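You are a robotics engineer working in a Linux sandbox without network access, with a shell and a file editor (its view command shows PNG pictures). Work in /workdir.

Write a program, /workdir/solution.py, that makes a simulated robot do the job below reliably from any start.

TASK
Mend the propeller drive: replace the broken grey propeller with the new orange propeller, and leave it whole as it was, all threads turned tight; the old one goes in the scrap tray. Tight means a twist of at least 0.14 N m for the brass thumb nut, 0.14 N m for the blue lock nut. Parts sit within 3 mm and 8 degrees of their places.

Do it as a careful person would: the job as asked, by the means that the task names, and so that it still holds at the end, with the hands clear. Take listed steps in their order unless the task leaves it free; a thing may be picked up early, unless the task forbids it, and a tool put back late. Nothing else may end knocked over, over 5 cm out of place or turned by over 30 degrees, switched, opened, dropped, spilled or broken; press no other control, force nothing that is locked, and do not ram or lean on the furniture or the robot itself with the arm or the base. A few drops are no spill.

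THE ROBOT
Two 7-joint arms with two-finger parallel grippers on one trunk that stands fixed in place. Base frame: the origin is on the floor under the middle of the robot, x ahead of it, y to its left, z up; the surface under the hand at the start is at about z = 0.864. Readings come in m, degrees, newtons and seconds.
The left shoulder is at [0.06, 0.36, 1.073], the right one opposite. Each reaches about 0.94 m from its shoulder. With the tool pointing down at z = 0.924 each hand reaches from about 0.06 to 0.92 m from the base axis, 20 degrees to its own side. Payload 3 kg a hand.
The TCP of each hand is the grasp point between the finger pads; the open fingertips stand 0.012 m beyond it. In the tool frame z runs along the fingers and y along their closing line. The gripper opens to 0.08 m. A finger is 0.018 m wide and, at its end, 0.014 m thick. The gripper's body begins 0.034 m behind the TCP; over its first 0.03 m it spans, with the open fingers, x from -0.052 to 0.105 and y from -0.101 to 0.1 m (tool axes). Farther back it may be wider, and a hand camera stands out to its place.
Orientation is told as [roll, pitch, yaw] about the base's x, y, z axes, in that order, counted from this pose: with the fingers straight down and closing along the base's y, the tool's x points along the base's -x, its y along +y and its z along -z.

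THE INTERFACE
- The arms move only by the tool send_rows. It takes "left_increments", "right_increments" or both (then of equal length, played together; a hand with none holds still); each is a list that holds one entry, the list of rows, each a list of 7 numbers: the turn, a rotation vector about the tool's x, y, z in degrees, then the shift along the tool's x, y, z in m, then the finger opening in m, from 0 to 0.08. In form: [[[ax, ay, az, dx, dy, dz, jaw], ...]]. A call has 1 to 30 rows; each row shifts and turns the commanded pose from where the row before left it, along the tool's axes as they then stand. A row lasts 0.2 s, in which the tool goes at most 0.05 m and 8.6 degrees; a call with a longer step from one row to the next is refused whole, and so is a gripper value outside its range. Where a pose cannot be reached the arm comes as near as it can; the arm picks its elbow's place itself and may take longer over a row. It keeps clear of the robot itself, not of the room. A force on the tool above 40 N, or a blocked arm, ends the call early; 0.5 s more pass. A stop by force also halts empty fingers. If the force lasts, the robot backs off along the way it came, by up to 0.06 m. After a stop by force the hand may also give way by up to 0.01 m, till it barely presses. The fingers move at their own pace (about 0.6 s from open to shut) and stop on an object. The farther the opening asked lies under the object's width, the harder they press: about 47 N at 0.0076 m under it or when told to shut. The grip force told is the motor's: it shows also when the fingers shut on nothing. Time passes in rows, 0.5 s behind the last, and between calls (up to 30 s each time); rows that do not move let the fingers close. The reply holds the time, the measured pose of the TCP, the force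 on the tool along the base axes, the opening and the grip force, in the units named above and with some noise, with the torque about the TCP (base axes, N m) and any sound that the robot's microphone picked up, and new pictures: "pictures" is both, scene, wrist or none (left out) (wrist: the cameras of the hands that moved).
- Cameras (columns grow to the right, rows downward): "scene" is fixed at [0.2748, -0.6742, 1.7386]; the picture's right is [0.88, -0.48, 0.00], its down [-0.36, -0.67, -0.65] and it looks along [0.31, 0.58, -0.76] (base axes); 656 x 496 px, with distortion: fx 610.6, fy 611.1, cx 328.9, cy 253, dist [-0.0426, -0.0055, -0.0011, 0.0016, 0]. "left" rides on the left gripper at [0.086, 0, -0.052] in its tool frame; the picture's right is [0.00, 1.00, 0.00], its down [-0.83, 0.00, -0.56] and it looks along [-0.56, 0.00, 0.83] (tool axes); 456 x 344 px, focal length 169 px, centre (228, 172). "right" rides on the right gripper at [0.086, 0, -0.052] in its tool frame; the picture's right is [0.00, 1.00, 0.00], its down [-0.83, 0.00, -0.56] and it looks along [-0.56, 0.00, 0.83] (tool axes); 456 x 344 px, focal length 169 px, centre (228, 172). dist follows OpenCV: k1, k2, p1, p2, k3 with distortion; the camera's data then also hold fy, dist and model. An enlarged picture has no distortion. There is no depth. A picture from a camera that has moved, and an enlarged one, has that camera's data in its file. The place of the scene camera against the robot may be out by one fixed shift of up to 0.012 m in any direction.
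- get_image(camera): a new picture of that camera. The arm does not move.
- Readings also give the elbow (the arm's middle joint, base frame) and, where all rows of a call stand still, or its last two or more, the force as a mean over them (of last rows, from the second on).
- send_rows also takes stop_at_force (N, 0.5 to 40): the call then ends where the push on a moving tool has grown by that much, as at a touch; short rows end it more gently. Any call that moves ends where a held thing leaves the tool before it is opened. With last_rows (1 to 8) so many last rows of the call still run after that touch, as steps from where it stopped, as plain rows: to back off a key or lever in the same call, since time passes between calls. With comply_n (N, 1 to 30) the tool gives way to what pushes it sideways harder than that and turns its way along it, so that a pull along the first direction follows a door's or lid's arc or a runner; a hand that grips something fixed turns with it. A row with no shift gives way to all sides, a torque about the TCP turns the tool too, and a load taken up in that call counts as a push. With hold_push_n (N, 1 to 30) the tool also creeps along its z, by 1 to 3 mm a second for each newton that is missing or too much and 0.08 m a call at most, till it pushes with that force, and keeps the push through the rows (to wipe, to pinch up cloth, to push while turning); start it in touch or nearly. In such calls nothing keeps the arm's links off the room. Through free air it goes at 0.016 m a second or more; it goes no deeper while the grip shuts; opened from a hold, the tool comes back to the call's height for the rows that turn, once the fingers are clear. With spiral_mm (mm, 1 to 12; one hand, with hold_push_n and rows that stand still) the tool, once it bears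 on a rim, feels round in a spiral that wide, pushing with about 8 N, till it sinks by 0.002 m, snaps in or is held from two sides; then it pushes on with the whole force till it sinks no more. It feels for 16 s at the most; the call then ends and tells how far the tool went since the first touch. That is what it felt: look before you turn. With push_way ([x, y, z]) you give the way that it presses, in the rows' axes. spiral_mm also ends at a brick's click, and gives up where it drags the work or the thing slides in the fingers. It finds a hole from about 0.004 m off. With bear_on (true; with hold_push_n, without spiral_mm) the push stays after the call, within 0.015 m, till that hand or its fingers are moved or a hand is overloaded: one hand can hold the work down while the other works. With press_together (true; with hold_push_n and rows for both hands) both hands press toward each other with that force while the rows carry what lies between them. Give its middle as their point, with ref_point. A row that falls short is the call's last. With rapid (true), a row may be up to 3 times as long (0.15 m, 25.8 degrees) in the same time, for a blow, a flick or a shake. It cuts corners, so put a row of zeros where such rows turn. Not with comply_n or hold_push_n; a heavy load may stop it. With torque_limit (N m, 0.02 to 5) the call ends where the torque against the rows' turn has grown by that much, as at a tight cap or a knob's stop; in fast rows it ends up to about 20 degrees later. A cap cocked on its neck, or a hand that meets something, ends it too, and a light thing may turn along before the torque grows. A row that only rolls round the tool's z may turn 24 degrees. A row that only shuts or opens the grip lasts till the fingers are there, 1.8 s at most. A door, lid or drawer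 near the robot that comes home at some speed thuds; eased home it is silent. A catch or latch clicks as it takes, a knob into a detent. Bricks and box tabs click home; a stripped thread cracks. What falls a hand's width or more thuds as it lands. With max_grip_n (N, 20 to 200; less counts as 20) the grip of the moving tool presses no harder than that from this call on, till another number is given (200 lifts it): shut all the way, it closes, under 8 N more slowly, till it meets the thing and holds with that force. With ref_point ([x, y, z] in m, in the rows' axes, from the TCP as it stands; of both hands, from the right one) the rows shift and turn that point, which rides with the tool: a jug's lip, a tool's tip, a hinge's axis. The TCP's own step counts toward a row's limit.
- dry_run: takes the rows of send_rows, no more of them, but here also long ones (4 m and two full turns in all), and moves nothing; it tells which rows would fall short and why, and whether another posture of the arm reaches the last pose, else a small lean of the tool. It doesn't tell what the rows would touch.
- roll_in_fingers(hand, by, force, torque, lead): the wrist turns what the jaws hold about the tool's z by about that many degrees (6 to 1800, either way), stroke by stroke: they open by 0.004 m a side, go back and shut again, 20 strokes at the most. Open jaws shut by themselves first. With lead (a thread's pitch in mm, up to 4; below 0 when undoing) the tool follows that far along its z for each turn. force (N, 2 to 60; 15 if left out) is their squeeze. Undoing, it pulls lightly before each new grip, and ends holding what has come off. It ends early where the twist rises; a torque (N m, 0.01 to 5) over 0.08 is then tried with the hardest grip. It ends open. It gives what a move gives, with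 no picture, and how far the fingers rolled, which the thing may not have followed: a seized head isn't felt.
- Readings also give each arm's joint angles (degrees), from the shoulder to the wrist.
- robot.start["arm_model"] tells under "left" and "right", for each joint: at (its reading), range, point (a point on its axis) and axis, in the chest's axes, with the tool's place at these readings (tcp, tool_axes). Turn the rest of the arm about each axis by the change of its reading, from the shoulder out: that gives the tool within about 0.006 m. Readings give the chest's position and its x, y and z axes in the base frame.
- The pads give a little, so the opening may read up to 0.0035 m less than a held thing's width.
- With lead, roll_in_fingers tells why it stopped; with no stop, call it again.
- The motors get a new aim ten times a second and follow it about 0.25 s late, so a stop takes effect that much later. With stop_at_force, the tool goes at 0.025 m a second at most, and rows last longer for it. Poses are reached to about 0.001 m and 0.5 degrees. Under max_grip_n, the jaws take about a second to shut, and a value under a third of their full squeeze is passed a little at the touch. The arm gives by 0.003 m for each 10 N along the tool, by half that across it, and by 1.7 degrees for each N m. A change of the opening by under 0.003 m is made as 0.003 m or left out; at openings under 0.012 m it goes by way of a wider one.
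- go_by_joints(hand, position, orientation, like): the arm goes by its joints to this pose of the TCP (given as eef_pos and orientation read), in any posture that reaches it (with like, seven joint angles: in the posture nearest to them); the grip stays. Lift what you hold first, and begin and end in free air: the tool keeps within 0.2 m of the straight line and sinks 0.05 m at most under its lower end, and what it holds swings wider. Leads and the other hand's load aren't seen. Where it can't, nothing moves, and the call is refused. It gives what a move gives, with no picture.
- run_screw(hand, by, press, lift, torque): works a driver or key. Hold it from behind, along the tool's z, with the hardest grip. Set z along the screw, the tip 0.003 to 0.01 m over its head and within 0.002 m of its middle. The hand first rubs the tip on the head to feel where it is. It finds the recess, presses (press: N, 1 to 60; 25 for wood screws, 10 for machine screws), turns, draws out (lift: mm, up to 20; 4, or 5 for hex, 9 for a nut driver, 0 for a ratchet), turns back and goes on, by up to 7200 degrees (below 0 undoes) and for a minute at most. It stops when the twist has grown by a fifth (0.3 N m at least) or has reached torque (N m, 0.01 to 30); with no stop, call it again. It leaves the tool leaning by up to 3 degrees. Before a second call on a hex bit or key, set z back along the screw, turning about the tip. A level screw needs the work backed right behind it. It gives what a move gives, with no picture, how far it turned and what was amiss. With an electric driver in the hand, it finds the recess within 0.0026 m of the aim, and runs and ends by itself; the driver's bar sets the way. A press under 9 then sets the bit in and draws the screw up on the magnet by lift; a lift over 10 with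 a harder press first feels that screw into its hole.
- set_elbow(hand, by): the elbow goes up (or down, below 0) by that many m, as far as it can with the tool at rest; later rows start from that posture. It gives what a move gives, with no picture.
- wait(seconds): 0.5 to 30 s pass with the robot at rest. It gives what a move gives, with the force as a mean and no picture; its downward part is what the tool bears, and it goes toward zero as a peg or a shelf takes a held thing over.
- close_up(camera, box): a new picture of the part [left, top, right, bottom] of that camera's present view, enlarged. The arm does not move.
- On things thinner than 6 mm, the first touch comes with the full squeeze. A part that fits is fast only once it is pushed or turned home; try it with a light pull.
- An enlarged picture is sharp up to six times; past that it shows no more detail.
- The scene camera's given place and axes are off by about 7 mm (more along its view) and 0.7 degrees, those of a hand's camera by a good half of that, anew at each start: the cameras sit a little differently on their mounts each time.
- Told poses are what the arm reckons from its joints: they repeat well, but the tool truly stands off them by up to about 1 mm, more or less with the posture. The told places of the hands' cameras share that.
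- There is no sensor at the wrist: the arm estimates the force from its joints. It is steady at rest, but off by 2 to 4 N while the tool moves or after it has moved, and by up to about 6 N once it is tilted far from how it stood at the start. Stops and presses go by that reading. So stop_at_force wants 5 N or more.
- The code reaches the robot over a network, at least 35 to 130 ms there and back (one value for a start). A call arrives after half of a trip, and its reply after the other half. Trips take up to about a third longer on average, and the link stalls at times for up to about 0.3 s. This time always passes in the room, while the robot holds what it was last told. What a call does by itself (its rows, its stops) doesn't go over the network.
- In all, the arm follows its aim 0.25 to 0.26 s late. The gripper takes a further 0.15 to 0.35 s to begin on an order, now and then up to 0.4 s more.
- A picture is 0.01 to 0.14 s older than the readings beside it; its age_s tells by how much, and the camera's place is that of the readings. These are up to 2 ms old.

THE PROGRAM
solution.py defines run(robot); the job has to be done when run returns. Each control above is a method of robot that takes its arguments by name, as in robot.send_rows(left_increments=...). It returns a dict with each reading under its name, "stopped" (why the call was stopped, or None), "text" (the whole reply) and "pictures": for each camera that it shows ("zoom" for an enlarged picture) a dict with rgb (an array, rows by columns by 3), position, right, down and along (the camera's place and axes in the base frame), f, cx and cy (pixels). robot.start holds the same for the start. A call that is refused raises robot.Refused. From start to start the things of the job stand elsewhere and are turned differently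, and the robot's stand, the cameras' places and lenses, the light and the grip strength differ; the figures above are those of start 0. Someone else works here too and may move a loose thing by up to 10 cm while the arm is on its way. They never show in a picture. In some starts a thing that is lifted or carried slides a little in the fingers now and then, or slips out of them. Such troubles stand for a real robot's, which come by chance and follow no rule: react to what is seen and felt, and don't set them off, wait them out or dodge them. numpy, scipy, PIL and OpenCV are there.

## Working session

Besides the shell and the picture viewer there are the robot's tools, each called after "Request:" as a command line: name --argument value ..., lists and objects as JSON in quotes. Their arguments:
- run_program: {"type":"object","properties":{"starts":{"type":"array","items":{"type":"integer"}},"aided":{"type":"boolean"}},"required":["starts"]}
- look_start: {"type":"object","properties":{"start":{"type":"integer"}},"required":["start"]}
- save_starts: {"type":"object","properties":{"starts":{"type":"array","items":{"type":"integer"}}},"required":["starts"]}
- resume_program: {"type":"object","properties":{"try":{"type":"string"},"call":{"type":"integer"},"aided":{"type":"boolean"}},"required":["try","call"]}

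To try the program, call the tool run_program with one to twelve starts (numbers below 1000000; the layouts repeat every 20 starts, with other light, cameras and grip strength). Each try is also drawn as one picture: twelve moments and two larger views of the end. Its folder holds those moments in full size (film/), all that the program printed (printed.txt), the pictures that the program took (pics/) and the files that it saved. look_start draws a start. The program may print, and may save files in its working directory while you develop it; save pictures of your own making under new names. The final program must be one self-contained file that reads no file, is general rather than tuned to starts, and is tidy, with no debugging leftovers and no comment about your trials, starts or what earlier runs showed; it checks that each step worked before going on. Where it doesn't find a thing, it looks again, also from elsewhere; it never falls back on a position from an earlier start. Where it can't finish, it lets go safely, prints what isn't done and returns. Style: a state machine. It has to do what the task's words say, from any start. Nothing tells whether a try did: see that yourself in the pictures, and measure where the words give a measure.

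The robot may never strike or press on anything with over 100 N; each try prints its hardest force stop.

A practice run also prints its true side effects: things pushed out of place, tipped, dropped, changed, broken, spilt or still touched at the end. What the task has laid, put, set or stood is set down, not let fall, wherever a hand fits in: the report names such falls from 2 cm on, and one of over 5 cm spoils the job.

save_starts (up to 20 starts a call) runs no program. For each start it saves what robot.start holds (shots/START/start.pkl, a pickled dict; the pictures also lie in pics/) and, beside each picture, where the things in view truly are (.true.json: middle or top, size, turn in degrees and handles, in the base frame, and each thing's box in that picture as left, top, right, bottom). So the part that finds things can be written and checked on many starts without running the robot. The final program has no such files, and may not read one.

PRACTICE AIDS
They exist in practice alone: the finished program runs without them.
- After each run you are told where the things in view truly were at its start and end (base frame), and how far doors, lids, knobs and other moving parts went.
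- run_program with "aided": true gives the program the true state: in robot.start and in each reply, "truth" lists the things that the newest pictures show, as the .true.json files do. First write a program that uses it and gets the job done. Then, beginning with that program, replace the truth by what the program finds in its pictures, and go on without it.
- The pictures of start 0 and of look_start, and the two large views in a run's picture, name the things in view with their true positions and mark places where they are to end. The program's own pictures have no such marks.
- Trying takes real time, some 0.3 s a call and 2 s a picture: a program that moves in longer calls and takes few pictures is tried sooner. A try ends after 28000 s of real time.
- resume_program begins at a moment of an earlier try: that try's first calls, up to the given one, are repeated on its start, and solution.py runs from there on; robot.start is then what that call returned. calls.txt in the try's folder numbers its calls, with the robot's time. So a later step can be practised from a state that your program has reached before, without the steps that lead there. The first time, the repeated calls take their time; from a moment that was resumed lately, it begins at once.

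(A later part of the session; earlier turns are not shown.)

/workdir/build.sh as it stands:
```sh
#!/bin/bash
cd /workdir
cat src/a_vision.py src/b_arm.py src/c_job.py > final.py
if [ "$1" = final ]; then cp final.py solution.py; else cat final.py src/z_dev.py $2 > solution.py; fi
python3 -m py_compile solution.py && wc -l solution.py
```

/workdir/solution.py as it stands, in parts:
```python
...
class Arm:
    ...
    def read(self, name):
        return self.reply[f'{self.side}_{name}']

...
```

Request:
run_program --starts '[12,13,14,15,16,17,18,19,20,21,22,23]' --aided true

```text
start 12: the program ran to its end; ended at 1022 s after 588 calls; force stops 0; side effects: none; picture: runs/041_start12/film.png
truly, at the start (base frame, m): new orange propeller middle [0.63, -0.33, 0.89], turned -90.0 degrees; spinner cone middle [0.675, -0.03, 1.013], turned -90.0 degrees; broken grey propeller middle [0.675, -0.012, 0.982], turned -90.0 degrees; scrap tray top [0.645, 0.31, 0.868], turned -90.0 degrees; scrap tray middle [0.645, 0.31, 0.875], turned -90.0 degrees; propeller leaflet middle [0.8, -0.386, 0.997], turned -95.0 degrees
truly, at the end (base frame, m): new orange propeller middle [0.675, -0.03, 0.982], turned 89.0 degrees; propeller washer middle [0.674, -0.031, 0.991], turned -90.0 degrees; brass thumb nut middle [0.675, -0.03, 0.999], turned 54.0 degrees; blue lock nut middle [0.675, -0.03, 1.01], turned 52.0 degrees; spinner cone middle [0.675, -0.03, 1.013], turned -92.0 degrees; broken grey propeller middle [0.645, 0.33, 0.874], turned -90.0 degrees; scrap tray top [0.645, 0.31, 0.868], turned -90.0 degrees; scrap tray middle [0.645, 0.31, 0.875], turned -90.0 degrees; propeller leaflet middle [0.8, -0.386, 0.997], turned -95.0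 degrees
truly, parts that move: upper right workbench drawer slides from 0 (shut) to 300 (open) mm: 0 at the start, 0 to 0 on the way, 0 at the end; lower right workbench drawer slides from 0 (shut) to 300 (open) mm: 0 at the start, 0 to 0 on the way, 0 at the end; vice jaw slides from 0 (shut) to 80 (open) mm: 0 at the start, 0 to 0 on the way, 0 at the end; upper left workbench drawer slides from 0 (shut) to 300 (open) mm: 0 at the start, 0 to 0 on the way, 0 at the end; lower left workbench drawer slides from 0 (shut) to 300 (open) mm: 0 at the start, 0 to 0 on the way, 0 at the end; vice handle turns from 0 (shut) to 7200 (open) degrees: 0 at the start, 0 to 0 on the way, 0 at the end
TAKE_OFF: the washer slipped out of the fingers
PARK: the washer slipped out of the fingers
MOUNT: the new propeller slipped out of the fingers
The propeller is replaced.

start 13: the program ran to its end; ended at 774 s after 470 calls; force stops 0; side effects: none; picture: runs/041_start13/film.png
truly, at the start (base frame, m): new orange propeller middle [0.63, -0.28, 0.89], turned -90.0 degrees; spinner cone middle [0.675, 0.02, 1.013], turned -90.0 degrees; broken grey propeller middle [0.675, 0.039, 0.982], turned -90.0 degrees; scrap tray top [0.645, 0.36, 0.868], turned -90.0 degrees; propeller leaflet middle [0.806, -0.35, 0.997], turned -95.0 degrees; scrap tray middle [0.645, 0.36, 0.875], turned -90.0 degrees
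truly, at the end (base frame, m): new orange propeller middle [0.675, 0.02, 0.982], turned -88.0 degrees; propeller washer middle [0.675, 0.02, 0.991], turned -84.0 degrees; brass thumb nut middle [0.763, 0.367, 0.88], turned -122.0 degrees; blue lock nut middle [0.761, 0.369, 0.869], turned 58.0 degrees; spinner cone middle [0.665, 0.66, 0.901], turned -90.0 degrees; broken grey propeller middle [0.645, 0.383, 0.874], turned -89.0 degrees; scrap tray top [0.645, 0.36, 0.868], turned -90.0 degrees; scrap tray middle [0.645, 0.36, 0.875], turned -90.0 degrees; propeller leaflet middle [0.806, -0.35, 0.997], turned -95.0 degrees
truly, parts that move: upper right workbench drawer slides from 0 (shut) to 300 (open) mm: 0 at the start, 0 to 0 on the way, 0 at the end; lower right workbench drawer slides from 0 (shut) to 300 (open) mm: 0 at the start, 0 to 0 on the way, 0 at the end; vice jaw slides from 0 (shut) to 80 (open) mm: 0 at the start, 0 to 0 on the way, 0 at the end; upper left workbench drawer slides from 0 (shut) to 300 (open) mm: 0 at the start, 0 to 0 on the way, 0 at the end; lower left workbench drawer slides from 0 (shut) to 300 (open) mm: 0 at the start, 0 to 0 on the way, 0 at the end; vice handle turns from 0 (shut) to 7200 (open) degrees: 0 at the start, 0 to 0 on the way, 0 at the end
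PARK: the blue lock nut slipped out of the fingers
MOUNT: the brass thumb nut slipped out of the fingers
PARK: the brass thumb nut slipped out of the fingers
MOUNT: the brass thumb nut slipped out of the fingers
The brass thumb nut is nowhere in sight.
Not done: fit the brass thumb nut; fit the blue lock nut; fit the spinner cone

start 14: the program ran to its end; ended at 895 s after 529 calls; force stops 0; side effects: none; picture: runs/041_start14/film.png
truly, at the start (base frame, m): new orange propeller middle [0.63, -0.28, 0.89], turned -90.0 degrees; spinner cone middle [0.675, 0.02, 1.013], turned -90.0 degrees; broken grey propeller middle [0.675, 0.038, 0.982], turned -90.0 degrees; scrap tray top [0.645, 0.36, 0.868], turned -90.0 degrees
truly, at the end (base frame, m): new orange propeller middle [0.675, 0.02, 0.982], turned -90.0 degrees; propeller washer middle [0.675, 0.019, 0.991], turned -76.0 degrees; brass thumb nut middle [0.675, 0.02, 0.999], turned 52.0 degrees; blue lock nut middle [0.675, 0.02, 1.01], turned 49.0 degrees; spinner cone middle [0.675, 0.02, 1.013], turned -90.0 degrees; broken grey propeller middle [0.649, 0.375, 0.874], turned -88.0 degrees; scrap tray top [0.645, 0.36, 0.868], turned -90.0 degrees; scrap tray middle [0.645, 0.36, 0.875], turned -90.0 degrees; propeller leaflet middle [0.792, -0.328, 0.997], turned -99.0 degrees
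truly, parts that move: upper right workbench drawer slides from 0 (shut) to 300 (open) mm: 0 at the start, 0 to 0 on the way, 0 at the end; lower right workbench drawer slides from 0 (shut) to 300 (open) mm: 0 at the start, 0 to 0 on the way, 0 at the end; vice jaw slides from 0 (shut) to 80 (open) mm: 0 at the start, 0 to 0 on the way, 0 at the end; upper left workbench drawer slides from 0 (shut) to 300 (open) mm: 0 at the start, 0 to 0 on the way, 0 at the end; lower left workbench drawer slides from 0 (shut) to 300 (open) mm: 0 at the start, 0 to 0 on the way, 0 at the end; vice handle turns from 0 (shut) to 7200 (open) degrees: 0 at the start, 0 to 0 on the way, 0 at the end
PARK: the washer slipped out of the fingers
PARK: the washer slipped out of the fingers
The propeller is replaced.

start 15: the program ran to its end; ended at 797 s after 469 calls; force stops 0; side effects: none; picture: runs/041_start15/film.png
truly, at the start (base frame, m): new orange propeller middle [0.63, -0.28, 0.89], turned -90.0 degrees; spinner cone middle [0.675, 0.02, 1.013], turned -90.0 degrees; broken grey propeller middle [0.675, 0.038, 0.982], turned -90.0 degrees; scrap tray top [0.645, 0.36, 0.868], turned -90.0 degrees; propeller leaflet middle [0.777, -0.329, 0.997], turned -93.0 degrees
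truly, at the end (base frame, m): new orange propeller middle [0.675, 0.02, 0.982], turned -90.0 degrees; propeller washer middle [0.675, 0.019, 0.991], turned -90.0 degrees; brass thumb nut middle [0.675, 0.02, 0.999], turned 52.0 degrees; blue lock nut middle [0.675, 0.02, 1.01], turned 48.0 degrees; spinner cone middle [0.675, 0.02, 1.013], turned -90.0 degrees; broken grey propeller middle [0.645, 0.382, 0.874], turned -90.0 degrees; scrap tray top [0.645, 0.36, 0.868], turned -90.0 degrees; scrap tray middle [0.645, 0.36, 0.875], turned -90.0 degrees; propeller leaflet middle [0.777, -0.329, 0.997], turned -93.0 degrees
truly, parts that move: upper right workbench drawer slides from 0 (shut) to 300 (open) mm: 0 at the start, 0 to 0 on the way, 0 at the end; lower right workbench drawer slides from 0 (shut) to 300 (open) mm: 0 at the start, 0 to 0 on the way, 0 at the end; vice jaw slides from 0 (shut) to 80 (open) mm: 0 at the start, 0 to 0 on the way, 0 at the end; upper left workbench drawer slides from 0 (shut) to 300 (open) mm: 0 at the start, 0 to 0 on the way, 0 at the end; lower left workbench drawer slides from 0 (shut) to 300 (open) mm: 0 at the start, 0 to 0 on the way, 0 at the end; vice handle turns from 0 (shut) to 7200 (open) degrees: 0 at the start, 0 to 0 on the way, 0 at the end
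The propeller is replaced.

start 16: the program ran to its end; ended at 816 s after 488 calls; force stops 0; side effects: none; picture: runs/041_start16/film.png
truly, at the start (base frame, m): new orange propeller middle [0.63, -0.28, 0.89], turned -90.0 degrees; spinner cone middle [0.675, 0.02, 1.013], turned -90.0 degrees; broken grey propeller middle [0.675, 0.039, 0.982], turned -90.0 degrees; scrap tray top [0.645, 0.36, 0.868], turned -90.0 degrees; scrap tray middle [0.645, 0.36, 0.875], turned -90.0 degrees
truly, at the end (base frame, m): new orange propeller middle [0.675, 0.02, 0.982], turned -90.0 degrees; propeller washer middle [0.675, 0.02, 0.991], turned -90.0 degrees; brass thumb nut middle [0.675, 0.02, 0.999], turned 53.0 degrees; blue lock nut middle [0.675, 0.02, 1.01], turned 51.0 degrees; spinner cone middle [0.675, 0.02, 1.013], turned -91.0 degrees; broken grey propeller middle [0.651, 0.377, 0.874], turned -89.0 degrees; scrap tray top [0.645, 0.36, 0.868], turned -90.0 degrees; scrap tray middle [0.645, 0.36, 0.875], turned -90.0 degrees; propeller leaflet middle [0.823, -0.322, 0.997], turned -93.0 degrees
truly, parts that move: upper right workbench drawer slides from 0 (shut) to 300 (open) mm: 0 at the start, 0 to 0 on the way, 0 at the end; lower right workbench drawer slides from 0 (shut) to 300 (open) mm: 0 at the start, 0 to 0 on the way, 0 at the end; vice jaw slides from 0 (shut) to 80 (open) mm: 0 at the start, 0 to 0 on the way, 0 at the end; upper left workbench drawer slides from 0 (shut) to 300 (open) mm: 0 at the start, 0 to 0 on the way, 0 at the end; lower left workbench drawer slides from 0 (shut) to 300 (open) mm: 0 at the start, 0 to 0 on the way, 0 at the end; vice handle turns from 0 (shut) to 7200 (open) degrees: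 0 at the start, 0 to 0 on the way, 0 at the end
MOUNT: the spinner cone slipped out of the fingers
The propeller is replaced.

start 17: the program ran to its end; ended at 884 s after 513 calls; force stops 0; side effects: none; picture: runs/041_start17/film.png
truly, at the start (base frame, m): new orange propeller middle [0.63, -0.33, 0.89], turned -90.0 degrees; spinner cone middle [0.675, -0.03, 1.013], turned -90.0 degrees; broken grey propeller middle [0.675, -0.012, 0.982], turned -90.0 degrees; scrap tray top [0.645, 0.31, 0.868], turned -90.0 degrees
truly, at the end (base frame, m): new orange propeller middle [0.675, -0.03, 0.982], turned -91.0 degrees; propeller washer middle [0.675, -0.031, 0.991], turned -90.0 degrees; brass thumb nut middle [0.675, -0.03, 0.999], turned 52.0 degrees; blue lock nut middle [0.675, -0.03, 1.01], turned 52.0 degrees; spinner cone middle [0.675, -0.03, 1.013], turned -90.0 degrees; broken grey propeller middle [0.649, 0.328, 0.874], turned -89.0 degrees; scrap tray top [0.645, 0.31, 0.868], turned -90.0 degrees; scrap tray middle [0.645, 0.31, 0.875], turned -90.0 degrees; propeller leaflet middle [0.814, -0.36, 0.997], turned -89.0 degrees
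truly, parts that move: upper right workbench drawer slides from 0 (shut) to 300 (open) mm: 0 at the start, 0 to 0 on the way, 0 at the end; lower right workbench drawer slides from 0 (shut) to 300 (open) mm: 0 at the start, 0 to 0 on the way, 0 at the end; vice jaw slides from 0 (shut) to 80 (open) mm: 0 at the start, 0 to 0 on the way, 0 at the end; upper left workbench drawer slides from 0 (shut) to 300 (open) mm: 0 at the start, 0 to 0 on the way, 0 at the end; lower left workbench drawer slides from 0 (shut) to 300 (open) mm: 0 at the start, 0 to 0 on the way, 0 at the end; vice handle turns from 0 (shut) to 7200 (open) degrees: 0 at the start, 0 to 0 on the way, 0 at the end
PARK: the brass thumb nut slipped out of the fingers
PARK: the washer slipped out of the fingers
MOUNT: the new propeller slipped out of the fingers
The propeller is replaced.

start 18: the program ran to its end; ended at 987 s after 579 calls; force stops 0; side effects: none; picture: runs/041_start18/film.png
truly, at the start (base frame, m): new orange propeller middle [0.63, -0.28, 0.89], turned -90.0 degrees; spinner cone middle [0.675, 0.02, 1.013], turned -90.0 degrees; broken grey propeller middle [0.675, 0.038, 0.982], turned -90.0 degrees; scrap tray top [0.645, 0.36, 0.868], turned -90.0 degrees; scrap tray middle [0.645, 0.36, 0.875], turned -90.0 degrees
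truly, at the end (base frame, m): new orange propeller middle [0.675, 0.02, 0.982], turned -91.0 degrees; propeller washer middle [0.675, 0.02, 0.991], turned -86.0 degrees; brass thumb nut middle [0.675, 0.02, 0.999], turned 46.0 degrees; blue lock nut middle [0.675, 0.02, 1.01], turned 51.0 degrees; spinner cone middle [0.675, 0.02, 1.013], turned -90.0 degrees; broken grey propeller middle [0.65, 0.381, 0.874], turned -91.0 degrees; scrap tray top [0.645, 0.36, 0.868], turned -90.0 degrees; scrap tray middle [0.645, 0.36, 0.875], turned -90.0 degrees; propeller leaflet middle [0.814, -0.299, 0.997], turned -91.0 degrees
truly, parts that move: upper right workbench drawer slides from 0 (shut) to 300 (open) mm: 0 at the start, 0 to 0 on the way, 0 at the end; lower right workbench drawer slides from 0 (shut) to 300 (open) mm: 0 at the start, 0 to 0 on the way, 0 at the end; vice jaw slides from 0 (shut) to 80 (open) mm: 0 at the start, 0 to 0 on the way, 0 at the end; upper left workbench drawer slides from 0 (shut) to 300 (open) mm: 0 at the start, 0 to 0 on the way, 0 at the end; lower left workbench drawer slides from 0 (shut) to 300 (open) mm: 0 at the start, 0 to 0 on the way, 0 at the end; vice handle turns from 0 (shut) to 7200 (open) degrees: 0 at the start, 0 to 0 on the way, 0 at the end
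PARK: the brass thumb nut slipped out of the fingers
PARK: the brass thumb nut slipped out of the fingers
PARK: the brass thumb nut slipped out of the fingers
The brass thumb nut does not take hold: it is taken off to be fitted anew.
The propeller is replaced.

start 19: the program ran to its end; ended at 666 s after 401 calls; force stops 0; side effects: prop nut on the floor; picture: runs/041_start19/film.png
truly, at the start (base frame, m): new orange propeller middle [0.63, -0.28, 0.89], turned -90.0 degrees; spinner cone middle [0.675, 0.02, 1.013], turned -90.0 degrees; broken grey propeller middle [0.675, 0.038, 0.982], turned -90.0 degrees; scrap tray top [0.645, 0.36, 0.868], turned -90.0 degrees; propeller leaflet middle [0.774, -0.323, 0.997], turned -93.0 degrees; scrap tray middle [0.645, 0.36, 0.875], turned -90.0 degrees
truly, at the end (base frame, m): new orange propeller middle [0.675, 0.02, 0.982], turned -88.0 degrees; propeller washer middle [0.675, 0.02, 0.991], turned -88.0 degrees; brass thumb nut middle [-0.157, 1.94, 0.013], turned 17.0 degrees; blue lock nut middle [0.769, 0.45, 0.869], turned 53.0 degrees; spinner cone middle [0.665, 0.66, 0.901], turned -90.0 degrees; broken grey propeller middle [0.645, 0.377, 0.874], turned -90.0 degrees; scrap tray top [0.645, 0.36, 0.868], turned -90.0 degrees; scrap tray middle [0.645, 0.36, 0.875], turned -90.0 degrees; propeller leaflet middle [0.774, -0.323, 0.997], turned -93.0 degrees
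truly, parts that move: upper right workbench drawer slides from 0 (shut) to 300 (open) mm: 0 at the start, 0 to 0 on the way, 0 at the end; lower right workbench drawer slides from 0 (shut) to 300 (open) mm: 0 at the start, 0 to 0 on the way, 0 at the end; vice jaw slides from 0 (shut) to 80 (open) mm: 0 at the start, 0 to 0 on the way, 0 at the end; upper left workbench drawer slides from 0 (shut) to 300 (open) mm: 0 at the start, 0 to 0 on the way, 0 at the end; lower left workbench drawer slides from 0 (shut) to 300 (open) mm: 0 at the start, 0 to 0 on the way, 0 at the end; vice handle turns from 0 (shut) to 7200 (open) degrees: 0 at the start, 0 to 0 on the way, 0 at the end
PARK: the washer slipped out of the fingers
MOUNT: the brass thumb nut slipped out of the fingers
The brass thumb nut is nowhere in sight.
Not done: fit the brass thumb nut; fit the blue lock nut; fit the spinner cone

start 20: the program ran to its end; ended at 880 s after 532 calls; force stops 0; side effects: none; picture: runs/041_start20/film.png
truly, at the start (base frame, m): new orange propeller middle [0.63, -0.28, 0.89], turned -90.0 degrees; spinner cone middle [0.675, 0.02, 1.013], turned -90.0 degrees; broken grey propeller middle [0.675, 0.038, 0.982], turned -90.0 degrees; scrap tray top [0.645, 0.36, 0.868], turned -90.0 degrees
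truly, at the end (base frame, m): new orange propeller middle [0.675, 0.02, 0.982], turned -90.0 degrees; propeller washer middle [0.674, 0.02, 0.991], turned -91.0 degrees; brass thumb nut middle [0.675, 0.02, 0.999], turned 50.0 degrees; blue lock nut middle [0.675, 0.02, 1.01], turned 49.0 degrees; spinner cone middle [0.675, 0.02, 1.013], turned -89.0 degrees; broken grey propeller middle [0.646, 0.382, 0.874], turned -90.0 degrees; scrap tray top [0.645, 0.36, 0.868], turned -90.0 degrees; scrap tray middle [0.645, 0.36, 0.875], turned -90.0 degrees; propeller leaflet middle [0.784, -0.334, 0.997], turned -93.0 degrees
truly, parts that move: upper right workbench drawer slides from 0 (shut) to 300 (open) mm: 0 at the start, 0 to 0 on the way, 0 at the end; lower right workbench drawer slides from 0 (shut) to 300 (open) mm: 0 at the start, 0 to 0 on the way, 0 at the end; vice jaw slides from 0 (shut) to 80 (open) mm: 0 at the start, 0 to 0 on the way, 0 at the end; upper left workbench drawer slides from 0 (shut) to 300 (open) mm: 0 at the start, 0 to 0 on the way, 0 at the end; lower left workbench drawer slides from 0 (shut) to 300 (open) mm: 0 at the start, 0 to 0 on the way, 0 at the end; vice handle turns from 0 (shut) to 7200 (open) degrees: 0 at the start, 0 to 0 on the way, 0 at the end
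PARK: the brass thumb nut slipped out of the fingers
TAKE_OFF: the washer slipped out of the fingers
TAKE_OFF: the old propeller slipped out of the fingers
The propeller is replaced.

start 21: the program ran to its end; ended at 473 s after 279 calls; force stops 0; side effects: broken propeller on the floor; broken propeller was dropped, not set down; picture: runs/041_start21/film.png
truly, at the start (base frame, m): new orange propeller middle [0.63, -0.28, 0.89], turned -90.0 degrees; spinner cone middle [0.675, 0.02, 1.013], turned -90.0 degrees; broken grey propeller middle [0.675, 0.038, 0.982], turned -90.0 degrees; scrap tray top [0.645, 0.36, 0.868], turned -90.0 degrees; propeller leaflet middle [0.807, -0.302, 0.997], turned -93.0 degrees
truly, at the end (base frame, m): new orange propeller middle [0.63, -0.28, 0.89], turned -90.0 degrees; propeller washer middle [0.752, 0.292, 0.866], turned -89.0 degrees; brass thumb nut middle [0.776, 0.468, 0.869], turned 52.0 degrees; blue lock nut middle [0.761, 0.391, 0.869], turned 52.0 degrees; spinner cone middle [0.665, 0.66, 0.901], turned -90.0 degrees; broken grey propeller middle [0.297, -0.041, 0.006], turned -114.0 degrees; scrap tray top [0.645, 0.36, 0.868], turned -90.0 degrees; scrap tray middle [0.645, 0.36, 0.875], turned -90.0 degrees; propeller leaflet middle [0.807, -0.302, 0.997], turned -93.0 degrees
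truly, parts that move: upper right workbench drawer slides from 0 (shut) to 300 (open) mm: 0 at the start, 0 to 0 on the way, 0 at the end; lower right workbench drawer slides from 0 (shut) to 300 (open) mm: 0 at the start, 0 to 0 on the way, 0 at the end; vice jaw slides from 0 (shut) to 80 (open) mm: 0 at the start, 0 to 0 on the way, 0 at the end; upper left workbench drawer slides from 0 (shut) to 300 (open) mm: 0 at the start, 0 to 0 on the way, 0 at the end; lower left workbench drawer slides from 0 (shut) to 300 (open) mm: 0 at the start, 0 to 0 on the way, 0 at the end; vice handle turns from 0 (shut) to 7200 (open) degrees: 0 at the start, 0 to 0 on the way, 0 at the end
PARK: the blue lock nut slipped out of the fingers
SCRAP: the old propeller slipped out of the fingers
The old propeller is nowhere in sight.
Not done: scrap the old propeller; fit the new propeller; fit the washer; fit the brass thumb nut; fit the blue lock nut; fit the spinner cone

start 22: the program ran to its end; ended at 885 s after 533 calls; force stops 0; side effects: none; picture: runs/041_start22/film.png
truly, at the start (base frame, m): new orange propeller middle [0.63, -0.28, 0.89], turned -90.0 degrees; spinner cone middle [0.675, 0.02, 1.013], turned -90.0 degrees; broken grey propeller middle [0.675, 0.038, 0.982], turned -90.0 degrees; scrap tray top [0.645, 0.36, 0.868], turned -90.0 degrees; propeller leaflet middle [0.795, -0.328, 0.997], turned -90.0 degrees
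truly, at the end (base frame, m): new orange propeller middle [0.675, 0.019, 0.982], turned -90.0 degrees; propeller washer middle [0.675, 0.02, 0.991], turned -90.0 degrees; brass thumb nut middle [0.675, 0.02, 0.999], turned 51.0 degrees; blue lock nut middle [0.675, 0.02, 1.01], turned 48.0 degrees; spinner cone middle [0.675, 0.02, 1.013], turned -90.0 degrees; broken grey propeller middle [0.645, 0.38, 0.874], turned -90.0 degrees; scrap tray top [0.645, 0.36, 0.868], turned -90.0 degrees; scrap tray middle [0.645, 0.36, 0.875], turned -90.0 degrees; propeller leaflet middle [0.795, -0.328, 0.997], turned -90.0 degrees
truly, parts that move: upper right workbench drawer slides from 0 (shut) to 300 (open) mm: 0 at the start, 0 to 0 on the way, 0 at the end; lower right workbench drawer slides from 0 (shut) to 300 (open) mm: 0 at the start, 0 to 0 on the way, 0 at the end; upper left workbench drawer slides from 0 (shut) to 300 (open) mm: 0 at the start, 0 to 0 on the way, 0 at the end; lower left workbench drawer slides from 0 (shut) to 300 (open) mm: 0 at the start, 0 to 0 on the way, 0 at the end; vice jaw slides from 0 (shut) to 80 (open) mm: 0 at the start, 0 to 0 on the way, 0 at the end; vice handle turns from 0 (shut) to 7200 (open) degrees: 0 at the start, 0 to 0 on the way, 0 at the end
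PARK: the spinner cone slipped out of the fingers
PARK: the blue lock nut slipped out of the fingers
PARK: the blue lock nut slipped out of the fingers
MOUNT: the blue lock nut slipped out of the fingers
The propeller is replaced.

start 23: the program ran to its end; ended at 909 s after 525 calls; force stops 0; side effects: none; picture: runs/041_start23/film.png
truly, at the start (base frame, m): new orange propeller middle [0.63, -0.28, 0.89], turned -90.0 degrees; spinner cone middle [0.675, 0.02, 1.013], turned -90.0 degrees; broken grey propeller middle [0.675, 0.038, 0.982], turned -90.0 degrees; scrap tray top [0.645, 0.36, 0.868], turned -90.0 degrees; propeller leaflet middle [0.799, -0.313, 0.997], turned -85.0 degrees; scrap tray middle [0.645, 0.36, 0.875], turned -90.0 degrees
truly, at the end (base frame, m): new orange propeller middle [0.675, 0.02, 0.982], turned -90.0 degrees; propeller washer middle [0.676, 0.02, 0.991], turned -90.0 degrees; brass thumb nut middle [0.675, 0.02, 0.999], turned 50.0 degrees; blue lock nut middle [0.675, 0.02, 1.01], turned 112.0 degrees; spinner cone middle [0.675, 0.02, 1.013], turned -91.0 degrees; broken grey propeller middle [0.645, 0.38, 0.874], turned -89.0 degrees; scrap tray top [0.645, 0.36, 0.868], turned -90.0 degrees; scrap tray middle [0.645, 0.36, 0.875], turned -90.0 degrees; propeller leaflet middle [0.799, -0.313, 0.997], turned -85.0 degrees
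truly, parts that move: upper right workbench drawer slides from 0 (shut) to 300 (open) mm: 0 at the start, 0 to 0 on the way, 0 at the end; lower right workbench drawer slides from 0 (shut) to 300 (open) mm: 0 at the start, 0 to 0 on the way, 0 at the end; vice jaw slides from 0 (shut) to 80 (open) mm: 0 at the start, 0 to 0 on the way, 0 at the end; upper left workbench drawer slides from 0 (shut) to 300 (open) mm: 0 at the start, 0 to 0 on the way, 0 at the end; lower left workbench drawer slides from 0 (shut) to 300 (open) mm: 0 at the start, 0 to 0 on the way, 0 at the end; vice handle turns from 0 (shut) to 7200 (open) degrees: 0 at the start, 0 to 0 on the way, 0 at the end
PARK: the blue lock nut slipped out of the fingers
PARK: the washer slipped out of the fingers
TAKE_OFF: the old propeller slipped out of the fingers
The propeller is replaced.
```

```bash
cd /workdir && python3 drops.py 041_start13 041_start19 041_start21 041_start23; for s in 13 19 21; do echo == $s; tac runs/041_start$s/log.txt | grep -m1 -B0 -A7 "SETBACK.*slipped" | tac | cut -c1-150; done; grep -c "INJECTED" runs/041_start{13,19,21}/log.txt
```

```text
041_start13 blue park @ 0.76 0.41 0.90 -> [0.761, 0.369, 0.869] 58.0 0  sear next_step 
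041_start13 brass mount @ 0.67 0.02 1.05 -> [0.9, 0.32, 0.869] -46.0 180  sear pick park !out_of_the_fingers 
041_start13 brass park @ 0.88 0.33 0.96 -> [0.882, 0.326, 0.869] -46.0 180  sear pick park pick mount 
041_start13 brass mount @ 0.77 0.30 0.90 -> [0.763, 0.367, 0.88] -122.0 180  sear give_up 
041_start19 washer park @ 0.76 0.25 0.91 -> [0.762, 0.236, 0.866] -90.0 0  sear next_step 
041_start19 brass mount @ 0.68 0.02 1.05 -> [-0.157, 1.94, 0.013] 17.0 90  sear give_up 
041_start21 blue park @ 0.76 0.45 0.90 -> [0.761, 0.391, 0.869] 52.0 0  sear next_step 
041_start21 old scrap @ 0.66 0.21 0.99 -> [0.297, -0.041, 0.006] -114.0 180  sear give_up 
041_start23 blue park @ 0.75 0.16 1.01 -> [0.728, 0.126, 0.869] 53.0 0  sear pick park next_step 
041_start23 washer park @ 0.76 0.29 0.89 -> [0.761, 0.297, 0.866] -90.0 0  sear next_step 
041_start23 old take_off @ 0.68 0.02 1.05 -> [0.674, 0.038, 0.982] -89.0 0  take scrap 
== 13
  #378 t614 send l n1 p[0.7622, 0.4527, 0.877] o[0.0, 0.2, -90.6] F[1.9, -2.4, -0.4] w0.0262 g39 J-10/41/3/88/-3/52/-97 {'max_grip_n': 200} 
        TRUE brass [0.762, 0.453, 0.87] -120.0 180
  #379 t616 send l n4 p[0.762, 0.4527, 0.9021] o[0.0, 0.2, -90.6] F[1.2, -2.0, -2.0] w0.0262 g39 J-10/38/3/88/-2/54/-97  
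        TRUE brass [0.762, 0.453, 0.895] -120.0 180
STATE mount brass thumb nut call 379
  #380 t617 send l n14 p[0.767, 0.2956, 0.9008] o[0.0, 0.1, -90.4] F[-0.8, 0.3, -1.8] w0.0000 g28 J1/39/6/87/-4/54/-83  ['stopped in row 5 (left hand)
        TRUE brass [0.763, 0.367, 0.88] -122.0 180
SETBACK the brass thumb nut slipped out of the fingers
== 19
INJECTED DROP brass thumb nut
  #301 t482 send l n12 p[0.6749, 0.0199, 1.0527] o[0.0, 0.1, -90.3] F[0.2, -2.0, 0.5] w0.0338 g0 J18/30/15/80/-8/71/-57  
        TRUE new [0.675, 0.02, 0.982] -88.0 0
        TRUE washer [0.675, 0.02, 0.991] -88.0 0
        TRUE brass [0.828, 0.469, 0.878] 73.0 90
  #302 t483 send l n1 p[0.675, 0.0199, 1.0526] o[0.0, 0.1, -90.3] F[0.1, -2.4, 0.5] w0.0000 g31 J18/30/15/80/-8/71/-57  
        TRUE brass [0.945, 0.857, 0.878] -107.0 90
SETBACK the brass thumb nut slipped out of the fingers
== 21
        TRUE old [0.674, 0.038, 1.046] -90.0 0
STATE scrap old propeller call 218
INJECTED DROP old propeller
  #219 t333 send l n6 p[0.6579, 0.2144, 0.9893] o[0.2, -0.2, -90.0] F[0.4, 0.7, 1.5] w0.0364 g0 J3/16/12/110/-4/54/-74  ['heard: thud, thud, thud']
        TRUE old [0.404, 0.049, 0.147] -138.0 75
  #220 t334 send l n1 p[0.6579, 0.2143, 0.9893] o[0.2, -0.2, -90.0] F[0.4, 0.7, 1.4] w0.0000 g28 J3/16/12/110/-4/54/-74  ['heard: thud']
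        TRUE old [0.297, -0.041, 0.006] -114.0 180
SETBACK the old propeller slipped out of the fingers
runs/041_start13/log.txt:3
runs/041_start19/log.txt:2
runs/041_start21/log.txt:2
```

```bash
cd /workdir && ./build.sh final && cp solution.py old/final_042.py && cp -r src old/src_v7 && awk 'length>120' solution.py; grep -n -i "truth\|open(\|pickle\|debug\|trial\b\|TODO\|sleep" solution.py; python3 - <<'E'
import ast,re
s=open('/workdir/solution.py').read(); t=ast.parse(s)
names=[n.name for n in ast.walk(t) if isinstance(n,(ast.FunctionDef,ast.ClassDef))]+[x.id for n in t.body if isinstance(n,ast.Assign) for tt in n.targets for x in ast.walk(tt) if isinstance(x,ast.Name)]
print([n for n in names if len(re.findall(r'\b'+n+r'\b',s,re.I))<2])
E
```

```text
1525 solution.py
[]
```

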